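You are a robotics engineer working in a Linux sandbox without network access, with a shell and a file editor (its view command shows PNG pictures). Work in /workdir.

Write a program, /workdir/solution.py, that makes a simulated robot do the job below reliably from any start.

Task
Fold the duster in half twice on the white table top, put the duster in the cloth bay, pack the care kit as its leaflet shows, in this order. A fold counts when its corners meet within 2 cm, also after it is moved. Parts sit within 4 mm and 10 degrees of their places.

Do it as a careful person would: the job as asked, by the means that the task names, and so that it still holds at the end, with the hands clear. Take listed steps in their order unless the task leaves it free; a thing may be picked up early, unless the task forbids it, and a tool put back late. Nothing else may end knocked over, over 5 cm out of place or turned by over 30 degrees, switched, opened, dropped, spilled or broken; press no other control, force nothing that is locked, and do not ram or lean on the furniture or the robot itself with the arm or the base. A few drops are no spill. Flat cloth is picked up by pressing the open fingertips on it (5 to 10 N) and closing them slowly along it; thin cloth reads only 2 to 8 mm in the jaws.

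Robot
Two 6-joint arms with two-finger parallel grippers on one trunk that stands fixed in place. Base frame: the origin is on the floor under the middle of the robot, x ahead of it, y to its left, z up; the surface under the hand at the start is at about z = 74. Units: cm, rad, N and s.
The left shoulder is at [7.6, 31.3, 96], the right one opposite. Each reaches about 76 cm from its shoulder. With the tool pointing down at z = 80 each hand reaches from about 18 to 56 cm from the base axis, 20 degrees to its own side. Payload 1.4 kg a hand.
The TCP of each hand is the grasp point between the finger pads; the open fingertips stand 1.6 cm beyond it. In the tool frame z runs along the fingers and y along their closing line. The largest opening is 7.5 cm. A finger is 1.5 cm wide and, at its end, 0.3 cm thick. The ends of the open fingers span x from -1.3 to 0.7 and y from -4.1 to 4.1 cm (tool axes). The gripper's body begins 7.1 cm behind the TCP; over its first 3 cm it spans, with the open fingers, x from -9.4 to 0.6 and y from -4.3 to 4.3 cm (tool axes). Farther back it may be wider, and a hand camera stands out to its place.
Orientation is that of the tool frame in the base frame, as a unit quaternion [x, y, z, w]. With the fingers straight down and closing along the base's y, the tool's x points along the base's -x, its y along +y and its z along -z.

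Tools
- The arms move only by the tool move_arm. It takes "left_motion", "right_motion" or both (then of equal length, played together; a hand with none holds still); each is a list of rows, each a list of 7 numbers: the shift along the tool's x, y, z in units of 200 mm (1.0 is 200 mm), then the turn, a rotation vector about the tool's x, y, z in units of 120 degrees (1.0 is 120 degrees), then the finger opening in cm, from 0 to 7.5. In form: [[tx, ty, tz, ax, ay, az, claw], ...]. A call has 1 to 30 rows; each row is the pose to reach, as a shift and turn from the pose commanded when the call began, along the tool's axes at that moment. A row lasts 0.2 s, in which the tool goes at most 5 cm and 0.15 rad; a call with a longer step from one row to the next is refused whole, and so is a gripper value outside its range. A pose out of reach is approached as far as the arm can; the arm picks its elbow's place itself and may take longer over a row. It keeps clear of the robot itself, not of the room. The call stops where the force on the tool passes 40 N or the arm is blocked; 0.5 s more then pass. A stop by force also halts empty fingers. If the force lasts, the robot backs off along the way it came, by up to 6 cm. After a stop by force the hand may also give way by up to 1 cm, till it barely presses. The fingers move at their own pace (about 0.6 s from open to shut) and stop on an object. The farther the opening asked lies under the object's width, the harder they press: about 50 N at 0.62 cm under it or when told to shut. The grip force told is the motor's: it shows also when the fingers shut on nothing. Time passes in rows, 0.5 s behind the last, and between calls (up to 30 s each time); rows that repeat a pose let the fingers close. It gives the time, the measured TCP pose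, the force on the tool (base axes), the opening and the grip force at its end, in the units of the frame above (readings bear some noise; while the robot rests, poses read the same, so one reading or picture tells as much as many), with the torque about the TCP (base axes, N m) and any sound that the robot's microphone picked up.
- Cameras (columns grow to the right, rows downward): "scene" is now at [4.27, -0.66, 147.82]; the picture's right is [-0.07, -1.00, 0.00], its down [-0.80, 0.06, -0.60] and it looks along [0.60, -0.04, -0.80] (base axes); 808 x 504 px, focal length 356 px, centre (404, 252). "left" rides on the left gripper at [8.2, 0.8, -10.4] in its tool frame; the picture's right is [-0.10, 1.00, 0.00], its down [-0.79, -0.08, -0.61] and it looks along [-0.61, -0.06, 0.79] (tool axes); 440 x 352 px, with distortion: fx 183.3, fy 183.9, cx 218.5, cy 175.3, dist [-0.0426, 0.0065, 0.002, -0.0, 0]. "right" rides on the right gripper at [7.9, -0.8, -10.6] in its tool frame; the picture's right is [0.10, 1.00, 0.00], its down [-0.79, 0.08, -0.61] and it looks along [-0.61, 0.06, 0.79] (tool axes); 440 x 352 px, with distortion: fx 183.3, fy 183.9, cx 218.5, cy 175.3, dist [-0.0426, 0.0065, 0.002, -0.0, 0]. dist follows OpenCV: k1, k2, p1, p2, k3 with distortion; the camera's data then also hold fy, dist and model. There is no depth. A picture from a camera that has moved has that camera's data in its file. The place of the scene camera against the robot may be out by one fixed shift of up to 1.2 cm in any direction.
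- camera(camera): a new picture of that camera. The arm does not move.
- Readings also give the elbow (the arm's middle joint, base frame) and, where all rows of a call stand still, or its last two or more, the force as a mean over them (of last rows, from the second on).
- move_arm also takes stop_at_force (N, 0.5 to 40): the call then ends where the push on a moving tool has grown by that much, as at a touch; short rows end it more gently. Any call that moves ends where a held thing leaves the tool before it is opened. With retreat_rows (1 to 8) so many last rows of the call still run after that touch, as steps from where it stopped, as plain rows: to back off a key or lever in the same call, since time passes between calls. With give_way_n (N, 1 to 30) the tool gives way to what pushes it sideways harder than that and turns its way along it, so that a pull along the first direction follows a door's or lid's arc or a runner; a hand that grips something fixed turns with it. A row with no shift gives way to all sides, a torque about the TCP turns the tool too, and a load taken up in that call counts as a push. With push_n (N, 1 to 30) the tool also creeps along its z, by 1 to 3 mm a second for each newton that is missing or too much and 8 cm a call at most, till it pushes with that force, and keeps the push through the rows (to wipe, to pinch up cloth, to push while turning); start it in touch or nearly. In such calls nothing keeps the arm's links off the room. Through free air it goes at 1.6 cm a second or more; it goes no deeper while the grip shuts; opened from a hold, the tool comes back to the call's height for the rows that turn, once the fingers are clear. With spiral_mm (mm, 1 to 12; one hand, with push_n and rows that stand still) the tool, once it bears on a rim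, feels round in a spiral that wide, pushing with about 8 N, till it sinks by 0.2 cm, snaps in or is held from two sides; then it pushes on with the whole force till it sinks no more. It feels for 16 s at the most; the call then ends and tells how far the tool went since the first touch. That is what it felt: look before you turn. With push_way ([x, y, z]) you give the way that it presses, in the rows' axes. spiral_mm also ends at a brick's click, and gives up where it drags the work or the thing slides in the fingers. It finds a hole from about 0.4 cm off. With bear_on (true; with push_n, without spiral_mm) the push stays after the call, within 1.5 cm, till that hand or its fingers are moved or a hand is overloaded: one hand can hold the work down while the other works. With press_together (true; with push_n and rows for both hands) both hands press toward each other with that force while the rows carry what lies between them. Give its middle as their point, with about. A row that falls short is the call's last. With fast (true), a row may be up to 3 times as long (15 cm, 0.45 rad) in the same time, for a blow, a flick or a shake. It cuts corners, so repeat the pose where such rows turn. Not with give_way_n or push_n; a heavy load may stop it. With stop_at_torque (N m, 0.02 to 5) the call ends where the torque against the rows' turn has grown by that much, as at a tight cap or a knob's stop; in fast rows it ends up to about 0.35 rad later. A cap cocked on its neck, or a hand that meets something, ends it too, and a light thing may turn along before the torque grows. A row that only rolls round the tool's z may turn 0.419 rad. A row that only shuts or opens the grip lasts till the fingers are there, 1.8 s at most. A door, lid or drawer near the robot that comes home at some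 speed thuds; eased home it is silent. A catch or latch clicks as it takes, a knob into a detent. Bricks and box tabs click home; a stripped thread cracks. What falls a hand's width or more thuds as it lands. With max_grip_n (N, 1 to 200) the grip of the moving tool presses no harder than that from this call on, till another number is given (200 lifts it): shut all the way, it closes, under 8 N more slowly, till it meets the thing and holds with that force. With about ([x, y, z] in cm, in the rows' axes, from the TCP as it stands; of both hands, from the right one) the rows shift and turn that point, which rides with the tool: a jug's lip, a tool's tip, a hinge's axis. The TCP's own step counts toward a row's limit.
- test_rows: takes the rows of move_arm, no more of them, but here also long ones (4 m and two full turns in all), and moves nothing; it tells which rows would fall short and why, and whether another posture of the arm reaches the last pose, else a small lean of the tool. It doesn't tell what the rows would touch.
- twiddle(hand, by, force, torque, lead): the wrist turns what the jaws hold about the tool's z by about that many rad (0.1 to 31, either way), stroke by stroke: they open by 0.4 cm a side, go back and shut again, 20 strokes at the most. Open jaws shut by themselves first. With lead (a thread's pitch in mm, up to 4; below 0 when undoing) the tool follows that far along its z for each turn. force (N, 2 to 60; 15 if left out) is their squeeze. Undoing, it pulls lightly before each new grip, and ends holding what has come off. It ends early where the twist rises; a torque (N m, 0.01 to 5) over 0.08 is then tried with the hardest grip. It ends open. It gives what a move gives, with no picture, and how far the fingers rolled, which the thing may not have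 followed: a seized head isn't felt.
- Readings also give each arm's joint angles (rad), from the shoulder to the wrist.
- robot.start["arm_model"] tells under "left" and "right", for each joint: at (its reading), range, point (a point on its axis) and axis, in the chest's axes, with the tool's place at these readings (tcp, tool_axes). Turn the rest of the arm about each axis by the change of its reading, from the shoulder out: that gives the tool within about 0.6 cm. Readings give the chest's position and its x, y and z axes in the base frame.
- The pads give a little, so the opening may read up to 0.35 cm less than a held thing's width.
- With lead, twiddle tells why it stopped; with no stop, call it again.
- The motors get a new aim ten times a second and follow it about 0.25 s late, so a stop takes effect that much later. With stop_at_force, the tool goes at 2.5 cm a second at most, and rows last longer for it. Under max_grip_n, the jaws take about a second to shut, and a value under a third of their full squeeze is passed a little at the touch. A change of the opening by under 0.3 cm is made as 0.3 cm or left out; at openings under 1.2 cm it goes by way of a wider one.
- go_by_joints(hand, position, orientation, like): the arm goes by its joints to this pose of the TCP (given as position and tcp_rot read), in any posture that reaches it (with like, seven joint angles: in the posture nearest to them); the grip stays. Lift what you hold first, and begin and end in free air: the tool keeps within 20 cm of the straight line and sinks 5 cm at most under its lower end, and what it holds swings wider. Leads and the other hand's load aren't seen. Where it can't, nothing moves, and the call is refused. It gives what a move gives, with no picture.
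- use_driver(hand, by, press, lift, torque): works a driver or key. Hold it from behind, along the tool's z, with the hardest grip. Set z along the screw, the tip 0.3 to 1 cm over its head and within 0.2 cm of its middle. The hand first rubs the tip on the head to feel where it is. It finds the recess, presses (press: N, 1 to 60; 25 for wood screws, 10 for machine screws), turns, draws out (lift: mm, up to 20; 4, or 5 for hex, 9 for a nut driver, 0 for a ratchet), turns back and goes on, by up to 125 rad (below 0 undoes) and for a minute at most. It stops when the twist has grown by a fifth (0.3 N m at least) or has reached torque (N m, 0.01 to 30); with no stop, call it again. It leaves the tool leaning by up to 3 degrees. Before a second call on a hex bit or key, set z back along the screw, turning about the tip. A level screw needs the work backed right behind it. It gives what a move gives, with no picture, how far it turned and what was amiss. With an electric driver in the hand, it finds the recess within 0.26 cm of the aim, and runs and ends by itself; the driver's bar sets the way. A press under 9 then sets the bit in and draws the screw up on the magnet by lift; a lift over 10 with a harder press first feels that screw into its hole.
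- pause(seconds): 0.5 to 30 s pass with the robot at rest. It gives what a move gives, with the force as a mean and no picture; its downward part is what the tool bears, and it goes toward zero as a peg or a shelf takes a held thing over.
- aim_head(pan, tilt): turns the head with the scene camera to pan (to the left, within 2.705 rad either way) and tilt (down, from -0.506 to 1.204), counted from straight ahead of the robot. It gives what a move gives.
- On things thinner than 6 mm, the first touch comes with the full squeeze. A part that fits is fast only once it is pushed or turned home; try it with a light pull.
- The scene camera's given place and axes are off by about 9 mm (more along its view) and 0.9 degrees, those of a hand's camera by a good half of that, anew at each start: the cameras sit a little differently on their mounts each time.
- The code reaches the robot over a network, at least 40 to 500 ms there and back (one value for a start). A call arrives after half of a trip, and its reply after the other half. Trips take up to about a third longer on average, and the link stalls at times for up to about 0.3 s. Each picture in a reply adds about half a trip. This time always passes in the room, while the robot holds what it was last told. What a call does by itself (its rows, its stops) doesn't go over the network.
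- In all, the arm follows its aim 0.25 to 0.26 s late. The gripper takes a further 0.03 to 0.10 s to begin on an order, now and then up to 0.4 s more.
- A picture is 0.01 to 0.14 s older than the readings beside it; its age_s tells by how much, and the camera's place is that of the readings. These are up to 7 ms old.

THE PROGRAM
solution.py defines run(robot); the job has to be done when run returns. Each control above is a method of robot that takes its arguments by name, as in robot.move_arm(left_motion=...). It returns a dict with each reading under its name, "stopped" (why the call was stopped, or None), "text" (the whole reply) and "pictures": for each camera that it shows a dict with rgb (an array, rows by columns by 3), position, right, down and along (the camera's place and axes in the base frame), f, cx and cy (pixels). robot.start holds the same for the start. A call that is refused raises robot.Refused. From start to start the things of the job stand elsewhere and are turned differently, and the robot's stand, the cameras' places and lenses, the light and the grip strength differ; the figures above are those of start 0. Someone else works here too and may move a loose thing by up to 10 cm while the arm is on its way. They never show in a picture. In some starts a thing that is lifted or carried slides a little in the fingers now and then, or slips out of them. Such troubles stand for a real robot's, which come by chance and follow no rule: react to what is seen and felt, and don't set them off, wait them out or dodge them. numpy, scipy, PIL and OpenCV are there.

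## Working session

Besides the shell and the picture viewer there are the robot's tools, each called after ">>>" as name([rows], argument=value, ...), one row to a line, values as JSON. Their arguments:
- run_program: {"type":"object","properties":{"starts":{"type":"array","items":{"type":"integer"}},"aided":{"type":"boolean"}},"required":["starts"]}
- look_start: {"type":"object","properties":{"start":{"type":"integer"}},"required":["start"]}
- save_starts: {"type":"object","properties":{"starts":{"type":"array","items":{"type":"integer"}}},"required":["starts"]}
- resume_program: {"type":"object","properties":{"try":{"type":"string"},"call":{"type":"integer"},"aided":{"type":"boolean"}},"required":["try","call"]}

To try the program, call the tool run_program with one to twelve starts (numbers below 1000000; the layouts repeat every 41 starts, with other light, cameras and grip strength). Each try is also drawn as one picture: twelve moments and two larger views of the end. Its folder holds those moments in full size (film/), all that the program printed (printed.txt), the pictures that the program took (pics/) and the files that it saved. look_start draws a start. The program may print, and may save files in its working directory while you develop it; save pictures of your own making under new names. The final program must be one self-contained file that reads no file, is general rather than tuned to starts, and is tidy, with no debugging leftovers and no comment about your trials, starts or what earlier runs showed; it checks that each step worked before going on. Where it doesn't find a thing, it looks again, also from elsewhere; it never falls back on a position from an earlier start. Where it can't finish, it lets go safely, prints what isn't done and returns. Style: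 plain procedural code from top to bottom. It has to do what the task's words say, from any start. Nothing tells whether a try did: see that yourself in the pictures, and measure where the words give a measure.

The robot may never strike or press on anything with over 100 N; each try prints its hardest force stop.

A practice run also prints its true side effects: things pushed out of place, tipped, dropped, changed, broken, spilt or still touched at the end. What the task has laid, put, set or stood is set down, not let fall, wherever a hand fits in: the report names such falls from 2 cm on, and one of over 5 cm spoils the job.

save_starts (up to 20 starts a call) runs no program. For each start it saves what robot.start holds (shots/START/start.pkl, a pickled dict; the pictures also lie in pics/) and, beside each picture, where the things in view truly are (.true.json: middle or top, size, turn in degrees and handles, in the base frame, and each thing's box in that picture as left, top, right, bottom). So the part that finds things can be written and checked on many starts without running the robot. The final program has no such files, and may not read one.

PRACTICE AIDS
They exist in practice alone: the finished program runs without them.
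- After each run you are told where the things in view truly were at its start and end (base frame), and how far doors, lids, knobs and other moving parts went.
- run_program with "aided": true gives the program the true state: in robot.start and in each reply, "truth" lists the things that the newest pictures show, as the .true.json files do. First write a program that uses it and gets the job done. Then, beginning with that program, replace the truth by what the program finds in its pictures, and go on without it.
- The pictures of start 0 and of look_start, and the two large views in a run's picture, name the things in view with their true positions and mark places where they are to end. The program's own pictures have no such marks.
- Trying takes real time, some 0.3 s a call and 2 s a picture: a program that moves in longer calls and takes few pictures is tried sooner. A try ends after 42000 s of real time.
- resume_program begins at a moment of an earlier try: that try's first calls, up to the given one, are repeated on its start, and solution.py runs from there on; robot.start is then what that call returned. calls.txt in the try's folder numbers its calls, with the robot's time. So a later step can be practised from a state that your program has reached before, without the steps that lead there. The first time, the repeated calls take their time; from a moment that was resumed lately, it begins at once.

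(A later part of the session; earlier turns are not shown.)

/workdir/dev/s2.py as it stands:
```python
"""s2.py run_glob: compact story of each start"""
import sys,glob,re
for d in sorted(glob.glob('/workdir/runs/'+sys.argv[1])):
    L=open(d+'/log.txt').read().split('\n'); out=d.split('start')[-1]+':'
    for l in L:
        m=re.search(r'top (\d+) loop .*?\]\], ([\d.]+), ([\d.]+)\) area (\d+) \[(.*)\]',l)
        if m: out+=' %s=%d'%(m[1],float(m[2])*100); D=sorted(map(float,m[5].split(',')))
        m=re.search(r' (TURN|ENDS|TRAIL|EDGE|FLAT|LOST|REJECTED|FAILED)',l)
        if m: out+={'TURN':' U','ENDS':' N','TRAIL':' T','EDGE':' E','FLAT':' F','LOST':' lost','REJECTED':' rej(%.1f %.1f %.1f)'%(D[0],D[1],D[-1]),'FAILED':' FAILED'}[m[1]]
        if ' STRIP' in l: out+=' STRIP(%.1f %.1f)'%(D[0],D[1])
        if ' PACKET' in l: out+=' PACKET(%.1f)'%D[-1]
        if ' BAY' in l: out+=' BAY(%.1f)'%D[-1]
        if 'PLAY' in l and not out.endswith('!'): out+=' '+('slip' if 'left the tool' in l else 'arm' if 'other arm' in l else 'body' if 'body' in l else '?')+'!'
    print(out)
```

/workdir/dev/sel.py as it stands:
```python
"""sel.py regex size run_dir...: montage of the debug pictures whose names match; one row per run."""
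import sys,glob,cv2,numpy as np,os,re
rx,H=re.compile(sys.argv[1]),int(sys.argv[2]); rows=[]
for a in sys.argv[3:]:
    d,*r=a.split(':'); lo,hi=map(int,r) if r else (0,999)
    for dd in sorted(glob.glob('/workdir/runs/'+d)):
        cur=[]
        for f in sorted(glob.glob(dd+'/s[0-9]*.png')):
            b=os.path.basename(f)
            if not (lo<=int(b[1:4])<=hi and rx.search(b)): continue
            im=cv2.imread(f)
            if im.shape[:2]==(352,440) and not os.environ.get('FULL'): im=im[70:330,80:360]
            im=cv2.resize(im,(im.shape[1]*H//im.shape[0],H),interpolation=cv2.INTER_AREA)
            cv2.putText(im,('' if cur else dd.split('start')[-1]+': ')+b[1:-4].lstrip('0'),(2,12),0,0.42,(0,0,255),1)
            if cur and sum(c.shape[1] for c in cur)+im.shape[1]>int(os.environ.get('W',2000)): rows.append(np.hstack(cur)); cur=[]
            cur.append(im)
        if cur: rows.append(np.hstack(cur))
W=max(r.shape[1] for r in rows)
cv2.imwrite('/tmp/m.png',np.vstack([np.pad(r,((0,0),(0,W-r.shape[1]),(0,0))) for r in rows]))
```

```bash
cd /workdir; cat dev/d_parts.py | sed -n 1,200p
```

```text
# ---------------------------------------------------------------- what stands where

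SEEN = 0.3


def find_table(view):
    """The middle of the table top: its outline is tried round about the caddy and the duster."""
    spots = grid(S["caddy"][0][:2] + [0, 18], S["caddy"][0][:2] + [26, 46], 0.5)
    return best_pose(TABLE, [view], spots, TABLE_Z, [np.eye(3)])[1][0][:2]


def block(low, high):
    """An obstacle (pose, half sizes, is round) that is square to the base frame."""
    low, high = np.array(low, float), np.array(high, float)
    return ((low + high) / 2, np.eye(3)), (high - low) / 2, False


def obstacles(without=()):
    """Everything that a hand has to keep off, by name."""
    x, y = S["table"]
    things = {name: (pose, PARTS[name]["size"] / 2, PARTS[name]["round"]) for name, pose in S["parts"].items()}
    things["caddy"] = (raised(S["caddy"], 1.55), np.append(CADDY_HALF, 1.55), False)
    things["bay"] = (chain(S["caddy"], (np.array([BAY_X, 0, 2.0]), np.eye(3))), np.array([11.0, 11.0, 2.0]), False)
    things["plate"] = block((-20, -PLATE[1], 78), PLATE - [0.5, 0, 0.5])
    things["leaflet"] = block((x + 8, y - 54, 70), (x + 34, y + 1, 101))
    things["next table"] = block((0, y + 61, 70), (x + 40, y + 120, 78))
    if S["duster"] is not None:
        things["duster"] = S["duster"]
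    return {name: thing for name, thing in things.items() if name not in without}


def distances(points, thing):
    (p, R), half, is_round = thing
    q = (points - p) @ R
    over = np.abs(q) - half
    if is_round:
        over = np.stack([np.hypot(q[..., 0], q[..., 1]) - half[0], over[..., 2]], -1)
    return np.linalg.norm(np.maximum(over, 0), axis=-1) + np.minimum(over.max(-1), 0)


def clearance(points, things):
    return min(float(distances(points, thing).min()) for thing in things.values())


def hand_points(opening):
    """Points on the fingers, the gripper's body and its camera, in tool axes."""
    body = [[-4.4 + 5 * math.cos(a), 5 * math.sin(a), z] for a in np.arange(10) * math.pi / 5
            for z in (-7.1, -10.0, -14.0, -18.0)]
    rail = [[x, y, -7.1] for x in (0.6, -2.0, -4.5, -7.0) for y in np.linspace(-7, 7, 7)]
    camera = [[8.6 + x, y, -11.4 + z] for x in (-1.7, 1.7) for y in (-2.2, 0, 2.2) for z in (-1.7, 1.7)]
    return np.vstack([finger_points(opening, 1), finger_points(opening, -1), body, rail, camera, [[4.0, 0, -11.0]]])


def placed(points, pose):
    return pose[0] + points @ pose[1].T


def table_spots(step, border):
    x, y = S["table"]
    return grid((max(x - 34 + border, 17), y - 59 + border), (x + 34 - border, y + 59 - border), step)


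def is_upright(pose):
    return pose[1][2, 2] > 0.95


def search_part(name, views, near=None, stands=False):
    """Looks for the part in these pictures wherever nothing else is known to be. Gives its support and pose."""
    spots = table_spots(0.5, 1.5)
    if near is not None:
        spots = spots[np.linalg.norm(spots - near[:2], axis=1) < 6]
    places = np.column_stack([spots, np.full(len(spots), TABLE_Z + 1)])
    things = obstacles((name, "duster", "plate", "caddy", "bay"))
    free = np.min([distances(places, thing) - 2 * (key == "leaflet") for key, thing in things.items()], 0) > 0.3
    x, y, _ = ((places - S["caddy"][0]) @ S["caddy"][1]).T
    on_caddy = (np.abs(x) < CADDY_HALF[0]) & (np.abs(y) < CADDY_HALF[1])
    levels = [(TABLE_Z, ~on_caddy)]
    if not stands:
        levels += [(TABLE_Z + FOAM_Z, on_caddy & (x < BAY_X - BAY_HALF)), (TABLE_Z + 0.9, on_caddy & (x > BAY_X - BAY_HALF))]
    found = [(0.0, None)]
    for level, there in levels:
        for fallen in (False,) if stands else (False, True):
            if (free & there).any():
                score, pose = find_part(name, views, spots[free & there], level, fallen)
                found.append((score - 0.04 * fallen - 0.1 * (level > TABLE_Z), pose))
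    print("search", name, len(views), *["%.2f %s" % (a, b[0].round(1)) for a, b in found if b and a > 0.2], S["truth"].get(TN[name], {}).get("centre"))  # DEV
    return max(found, key=lambda pair: pair[0])


def overviews(spot, hand=None):
    """Two pictures of the spot by a hand's camera, from well above everything and from either side."""
    hand, views = hand or ("left" if spot[1] > -5 else "right"), []
    park("left" if hand == "right" else "right")
    for side in (-0.4, 0.4):
        reach = np.clip(norm(spot[:2] - BASE[hand][:2]) - 4, 24, 42)
        p = at(BASE[hand][:2] + reach * heading(bearing(hand, spot) - side / 2), 93.0)
        p[0] = max(p[0], 27.0)
        here = S["aim"][hand]
        travel({hand: [with_room(hand, raised(here, max(0.0, 93 - here[0][2]))),
                       (p, tool(bearing(hand, spot) + side, 0.1 if reach > 30 else -0.1))]})
        views.append(look(hand))
    return views


def locate(name):
    """Finds a part that is not where it was thought to be: from the head, then from close by with a hand's camera."""
    last = S["parts"].pop(name, None)
    park("left", "right")
    views = [look("scene")]
    middle = at(S["table"] + [-10, 25], TABLE_Z)
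    spots = [None, S.pop("lost at", middle if last is None else last[0]), middle, middle - [0, 35, 0],
             middle + [-14, 12, 0], S["caddy"][0], middle + [22, 10, 0]]
    for spot in spots:
        if spot is not None:
            views += overviews(spot)
        score, pose = search_part(name, views)
        if score > 0.25:
            close = overviews(pose[0])
            score, pose = search_part(name, views[:1] + close, pose[0])
            if score > 0.42:
                S["parts"][name] = pose
                return
            views += close
    raise Failed(f"the part '{name}' is not to be found")


def check_parts():
    """Looks whether the loose parts still stand where they were, and finds those again that have been moved."""
    view = look("scene")
    for name, (p, R) in list(S["parts"].items()):
        places = np.column_stack([grid(p[:2] - 1.2, p[:2] + 1.2, 0.3), np.full(81, p[2])])
        score = float(support(PARTS[name], [view], places, R).max())
        before, at_the_time = S["shown"].get(name, (0.0, p))
        S["shown"][name] = (score, p)
        if name not in S["packed"] and score < 0.4 * before and norm(p - at_the_time) < 0.5:
            print("moved?", name, score, before)  # DEV
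            del S["shown"][name]
            locate(name)


# ---------------------------------------------------------------- planning a part's move

GRIP_HEIGHT = {"pot": 5.2, "tin": 4.65, "bottle": 6.2, "cork": 6.0, **{stick: 5.7 for stick in STICKS}}


def grasp_of(name, pitch, crosswise):
    """The tool's pose in the part's frame, and how wide the part is between the fingers.
    At full stretch only the fingertips take it."""
    size, R = PARTS[name]["size"], tool(math.pi / 2 * crosswise, pitch)
    short = 0.22 * size[crosswise] * (pitch > 1.0)
    pad = at(-short * heading(math.pi / 2 * crosswise), GRIP_HEIGHT[name] - 1.0 - size[2] / 2)
    return (pad - R @ [-0.3, 0, 1.0], R), size[1 - crosswise]


def variants(name, pose):
    """The poses in which the part looks the same."""
    count = 24 if PARTS[name]["round"] else 2 if name == "cork" else 4
    ends = [pose] if PARTS[name]["round"] or is_upright(pose) else [pose, (pose[0], pose[1] @ rot([math.pi, 0, 0]))]
    return [turned(end, 2 * math.pi * k / count) for end in ends for k in range(count)]


def tool_on(pose, grasp):
    """The tool's pose for this grasp of a part at pose, with the fingertips kept off the table."""
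    held_at = chain(pose, grasp)
    return raised(held_at, max(0.0, TABLE_Z + 0.35 - placed(finger_points(2, 1), held_at)[:, 2].min()))


def behind_plate(held_at, point):
    """Whether the robot's plate hides the point from the camera of a hand at this pose."""
    eye = placed(np.array([8.0, 0, -10.5]), held_at)
    x, y, _ = eye + (point - eye) * (eye[2] - PLATE[2]) / (eye[2] - point[2])
    return eye[2] > PLATE[2] and x < PLATE[0] + 1.2 and abs(y) < PLATE[1]


def easiest(hand, options, grasp, opening, things, limit=math.inf):
    """Of (cost, part's pose) options the cheapest at which the hand can hold the part, clear of everything."""
    ranked = []
    for cost, pose in options:
        held_at = tool_on(pose, grasp)
        q = motor_joints(hand, *held_at)
        spare = min((q - LOW).min(), (HIGH - q).min())
        if spare > 0.04 and abs(held_at[1][2, 1]) < 0.15:
            ranked.append((cost + 0.25 * abs(q[5]) + 0.3 * abs(q[4]) + 2 * max(0.0, 0.3 - spare), pose, held_at))
    best, points = None, hand_points(opening)
    for cost, pose, held_at in sorted(ranked, key=lambda entry: entry[0]):
        if cost >= limit:
            break
        cloud = placed(points, held_at)
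        room = min(clearance(cloud, things), cloud[:, 2].min() - TABLE_Z + 0.5)
        cost += 0.8 * max(0.0, 1.5 - room)
        cost += 0.4 * behind_plate(held_at, pose[0] - 2 * UP)
        if room > 0.3 and cost < limit and has_room(hand, held_at):
            best, limit = (cost, pose), cost
    return best


def plan_move(hand, name, goals, pitches, without=()):
    """The best way for a hand to take the part and set it at one of the (cost, pose) goals, or None."""
```

```bash
cd /workdir; python3 dev/s2.py '077*' 2>&1 | cut -c1-700; grep -n "def way_over" -A45 dev/d_parts.py; grep -n "def look" -B2 -A25 dev/c_see.py; grep -n "def studied" -A28 dev/c_see.py
```

```text
0: 10=23 T 12=24 N 14=47 U body! 17=70 U 20=75 E 23=88 F ?! 30=51 STRIP(0.3 1.0) 44=28 PACKET(2.6) 50=27 BAY(3.1) 53=27 T 55=22 N slip! 57=22 T slip! 59=26 N 61=45 U arm! 64=59 N 66=54 U arm! 69=70 E 72=78 U arm! lost 74=78 U 77=77 U arm! 80=87 E 83=86 F
10: 12=21 T 14=32 N slip! 16=43 U 19=41 N 21=53 E 24=51 U 27=55 U 30=72 U 33=62 E 36=85 E 39=83 F 42=92 F ?! 49=53 STRIP(1.8 6.4) 63=28 rej(0.7 4.2 13.2) T 65=32 N 67=61 E 70=85 E 73=89 E
11: 12=22 T slip! 14=28 N 16=45 U slip! 19=40 U slip! 22=63 U arm! 25=60 N 27=77 F 30=84 N 32=79 F slip! 39=50 STRIP(1.5 1.6) lost 46=28 rej(3.4 4.3 12.3) T 48=26 N 50=27 T 52=54 N 54=45 U slip! 57=69 N 59=47 U slip! 62=42 N slip! 64=41 U 67=35 T slip! 69=33 N 71=40 T
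19: 12=21 T 14=27 N slip! 16=40 U slip! 19=71 E 22=97 F 29=51 STRIP(1.4 3.4) lost 36=35 rej(5.6 6.6 16.1) T 38=28 N 40=44 U 43=78 U 46=56 N 48=80 F 51=76 E 54=80 F 61=51 rej(1.8 3.7 29.6) U lost 64=51 N 66=48 U 69=44 N slip! 71=61 N slip! 73=64 U 76=51 U 79=49 N arm! 81=64 N 83=60 N 85=61 U arm!
21: slip! 16=22 T 18=36 N 20=43 N lost 22=43 U lost 25=43 N lost 27=43 N lost 29=43 N lost 31=43 N lost 33=43 U 36=36 T ?! 38=37 N 40=59 N arm! 42=70 U 45=67 N 47=55 U 50=56 U 53=70 E U 56=47 E 59=47 N 61=44 U 64=67 U 67=80 F U 70=70 N
22: 12=22 T 14=37 N slip! 16=42 U arm! 19=40 T 21=28 N 23=44 U 26=65 N 28=69 U arm! lost arm! 30=69 U 33=62 E U 36=53 E slip! 39=63 U arm! 42=67 U 45=72 E U 48=55 U slip! 51=61 U slip! 54=51 U 57=49 E N 59=84 E 62=97 F 69=51 rej(1.8 6.5 29.1) N 71=63 E U
24: 12=20 T 14=37 N slip! 16=45 T 18=42 U 21=42 N 23=46 U 26=54 E 29=82 F 36=52 STRIP(0.4 0.8) 50=27 PACKET(3.5) 56=27 BAY(3.2) 59=27 T 61=24 N 63=23 T 65=20 N 67=31 T 69=34 N slip! 71=37 T 73=27 N 75=28 T 77=24 N arm! 79=25 T 81=28 N slip! 83=34 T 85=28 N
25: 14=21 T 16=28 N slip! 18=30 T 20=40 N slip! 22=54 U 25=35 T 27=35 N 29=51 U 32=69 U body! 35=54 U 38=69 U arm! lost ?! 40=69 U 43=70 U body! 46=81 U 49=74 E 52=82 E 55=92 U arm! 58=75 U arm! 61=59 U arm! 64=61 E 67=79 E 70=89 E 73=92 U arm! lost
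26: 10=25 T slip! 12=38 U slip! 15=39 T 17=39 U 20=60 U arm! 23=56 U 26=62 N slip! 28=96 E 31=83 N 33=56 U 36=54 U 39=64 E 42=83 F 49=53 STRIP(2.0 4.1) lost 56=30 rej(3.4 4.9 13.0) T 58=34 N 60=33 T 62=28 N 64=46 U 67=73 E 70=96 F 77=50 rej(0.7 2.8 29.9) U lost 80=50 U lost 83=50 U
3: 10=23 T 12=30 N 14=39 T 16=35 N slip! 18=48 U 21=77 U 24=77 F 27=97 F 34=52 STRIP(1.9 3.0) 48=28 rej(1.0 2.9 12.3) T slip! 50=20 T 52=32 N slip! 54=34 T 56=35 N 58=48 U 61=44 U 64=38 T 66=25 N 68=24 T 70=28 N 72=33 T slip! 74=31 N 76=28 T
5: 6=21 T 8=38 N 10=43 U slip! 13=78 U 16=64 E U 19=69 E 22=89 F 29=52 STRIP(1.5 3.9) lost 32=52 STRIP(1.5 3.9) lost 35=52 STRIP(1.5 3.9) lost 38=52 STRIP(1.5 3.9) lost 41=52 STRIP(1.5 3.9) lost 44=52 STRIP(1.5 3.9) lost 47=52 STRIP(1.5 3.9) lost 50=52 STRIP(1.5 3.9) lost 53=52 STRIP(1.5 3.9) lost 56=52 STRIP(1.5 3.9) lost 59=52 STRIP(1.5 3.9) lost 62=52 STRIP(1.5 3.9) lost 65=52 STRIP(1.5 3.9) lost 68=52 STRIP(1.5 3.9) lost 71=52 STRIP(1.5 3.9) lost 74=52 STRIP(1.5 3.9) lost 77=52 STRIP(1.5 3.9) lost 80=52 STRIP(1.5 3.9) lost 83=52 STRIP(1.5 3.9) lost 86=52 STRIP(1.5 3.9) lost 89=52 STRIP(1.5 3.9) lost 92=52 STRIP(1.5 3.9) lost 95=52 STRIP(1.5 3.9) lost
8: 12=25 T 14=33 N 16=62 U 19=75 E 22=87 F 29=51 STRIP(1.2 4.7) 43=26 rej(0.7 2.1 9.2) T 45=36 N slip! 47=45 U slip! 50=77 U arm! 53=47 N 55=63 U arm! lost 57=63 U arm! lost ?! 59=63 U arm! lost 61=63 U arm! lost ?! 63=63 U arm! lost ?! 65=63 U arm! lost ?! 67=63 U arm! lost ?! 69=63 U arm! lost 71=63 U arm! lost ?! 73=63 U arm! lost ?! 75=63 U arm! lost ?! 77=63 U arm! lost 79=63 U 82=44 U slip! 85=30 T 87=30 N slip! 89=56 U slip! 92=65 N slip! 94=75 E
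232:def way_over(hand, goal, load=None):
233-    """The hand's way to goal: empty over the top of everything, with a load (its points) as low as is safe."""
234-    points, things = hand_points(S["grip"][hand]), obstacles()
235-    points = points if load is None else np.vstack([points, load])
236-    ends = (S["aim"][hand], goal)
237-    for level in np.arange(TABLE_Z + (13 if load is None else 2.5), TABLE_Z + 15, 1.5):
238-        way = [raised(pose, max(0.0, level - placed(points, pose)[:, 2].min())) for pose in ends]
239-        way[1:1] = [(at([30, pose[0][1]], pose[0][2]), pose[1]) for pose in way
240-                    if pose[0][0] < 29 and abs(pose[0][1]) < 48 and norm(goal[0][:2] - ends[0][0][:2]) > 6]
241-        frames = frames_along({hand: way}, 2.0)[len(frames_along({hand: way[:1]}, 2.0)):]
242-        if all(clearance(placed(points, frame[hand][:2]), things) > 1.4 for frame in frames):
243-            break
244-    return [raised(ends[0], 1.0), with_room(hand, way[0]), *way[1:-1], with_room(hand, way[-1]), goal]
245-
246-
247-def go_over(hand, goal, load=None):
248-    return travel({hand: way_over(hand, goal, load)})
249-
250-
251-def settle(hand, goal, step=2.0):
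252-    """Moves to goal and takes up once what the soft joints leave between the command and the pose."""
253-    whole = straight(hand, *goal, step=step)
254-    behind = goal[0] - S["pose"][hand][0]
255-    if whole and 0.12 < norm(behind) < 1.0:
256-        whole = straight(hand, goal[0] + behind, goal[1])
257-    return whole
258-
259-
260-def closer_look(name, view, pose, radius):
261-    """The part's pose in a hand's picture if it still rests the same way near pose, or is hidden there; else None."""
262-    shape = PARTS[name]
263-    if behind_plate(view["tool"], pose[0]):
264-        return pose
265-    turns = [0.0] if shape["round"] and is_upright(pose) else np.arange(-0.3, 0.31, 0.15)
266-    score, found = best_pose(shape, [view], grid(pose[0][:2] - radius, pose[0][:2] + radius, 0.2), pose[0][2],
267-                             [rot([0, 0, turn]) @ pose[1] for turn in turns], shaded=True)
268-    keep(view, name + "_look", shapes=[(shape, found)] if found else [])  # DEV
269-    print("look", name, "%.2f" % score, found and found[0] - pose[0], S["truth"].get(TN[name], {}).get("centre"))  # DEV
270-    return found if score > SEEN else None
271-
272-
273-def take(plan):
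274-    """Grips the part as planned. Gives its pose in the tool's frame, or None if it was not there or not gripped."""
275-    hand, name, grasp, pose = plan["hand"], plan["name"], plan["grasp"], plan["start"]
276-    S["grip"][hand] = min(plan["width"] + 2.0, OPEN)
277-    top = placed(PARTS[name]["edges"][0], pose)[:, 2].max()
142-
143-
144:def look(name):
145-    return studied(picture(name))
146-
147-
148-def likeness(view, colour):
149-    """For each pixel, from 0 to 1, how well it has this colour."""
150-    if colour not in view["likeness"]:
151-        centre, tolerance = np.float32(COLOURS[colour]).reshape(2, 3)
152-        view["likeness"][colour] = np.exp(-0.5 * (((view["tones"] - centre) / tolerance) ** 2).sum(2))
153-    return view["likeness"][colour]
154-
155-
156-def edges_seen(shape, view, places, R):
157-    """For the shape at each of the places: its edge points, their pixels and normals, and which of them show."""
158-    points, directions, normals, others, crease = shape["edges"]
159-    points = places[:, None] + points @ R.T
160-    to_camera = view["pose"][0] - points
161-    first, second = ((to_camera * (n @ R.T)).sum(-1) > 0 for n in (normals, others))
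162-    pixels = project(view, points)
163-    along = unit(project(view, points + 0.05 * directions @ R.T) - pixels)
164-    shows = ((first != second) | (first & crease)) & (sample(view["free"], pixels, 0) > 0)
165-    return points, pixels, along[..., ::-1] * [-1, 1], shows
166-
167-
168-def support(shape, views, places, R, shaded=False):
169-    """For each of the places, from 0 to 1, how well the pictures show the shape's edges and colours there.
116:def studied(cam):
117-    """Adds to a picture what the searches need: what the robot itself hides, its colours and its edges."""
118-    rgb = cam["rgb"]
119-    pixels = np.dstack(np.meshgrid(np.arange(1.5, rgb.shape[1], 4), np.arange(1.5, rgb.shape[0], 4)))
120-    on_plate = np.zeros(pixels.shape[:2], bool)
121-    for level in PLATE[2] + np.array([0.2, -4.0, -8.0]):
122-        x, y, _ = np.moveaxis(on_plane(cam, pixels, level), -1, 0)
123-        on_plate |= (x < PLATE[0] + 1.2) & (np.abs(y) < PLATE[1]) & (cam["pose"][0][2] > level)
124-    hidden = cv2.resize(np.uint8(on_plate), rgb.shape[1::-1])
125-    if cam["name"] in SIDE:
126-        mounted = dict(cam, pose=S["fix"][cam["name"]]["mount"])
127-        below = int(project(mounted, [0.7, 0, -5.5])[1])
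128-        hidden[below:] |= S["own gripper"][cam["name"]][below:]
129-        for side in (1, -1):
130-            cv2.fillPoly(hidden, [cv2.convexHull(np.int32(project(mounted, finger_points(cam["gap"], side)) + 0.5))], 1)
131-        hidden = cv2.dilate(hidden, np.ones((7, 7), np.uint8))
132-    table = np.stack(np.meshgrid(np.arange(20.0, 75, 1.5), np.arange(-65.0, 45, 1.5), TABLE_Z), -1).reshape(-1, 3)
133-    seen = sample(rgb * (1 - hidden[..., None]), project(cam, table), 0).astype(float)
134-    seen = seen[(seen.min(1) > 0.68 * seen.max(1)) & (seen.min(1) > 0.6 * np.percentile(seen.min(1), 99))]
135-    logs = np.log((rgb + 6.0) / ((np.median(seen, 0) if len(seen) > 8 else np.full(3, 165.0)) + 6)).astype(np.float32)
136-    root = np.sqrt(rgb.astype(np.float32) + 4)
137-    soft = cv2.GaussianBlur(root, (0, 0), 0.9)
138-    across, down = cv2.Sobel(soft, -1, 1, 0, scale=1 / 8), cv2.Sobel(soft, -1, 0, 1, scale=1 / 8)
139-    return dict(cam, free=1 - hidden, root=root, likeness={},
140-                tones=np.dstack([logs[..., 0] - logs[..., 1], logs[..., 1] - logs[..., 2], logs.mean(2)]),
141-                slopes=np.dstack([(across ** 2).sum(2), (across * down).sum(2), (down ** 2).sum(2)]))
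142-
143-
144-def look(name):
```

```bash
cd /workdir; W=1990 python3 dev/sel.py 'Tloop' 130 '077_start0' '077_start3' '077_start19' '077_start21'
```

```text
(no output)
```

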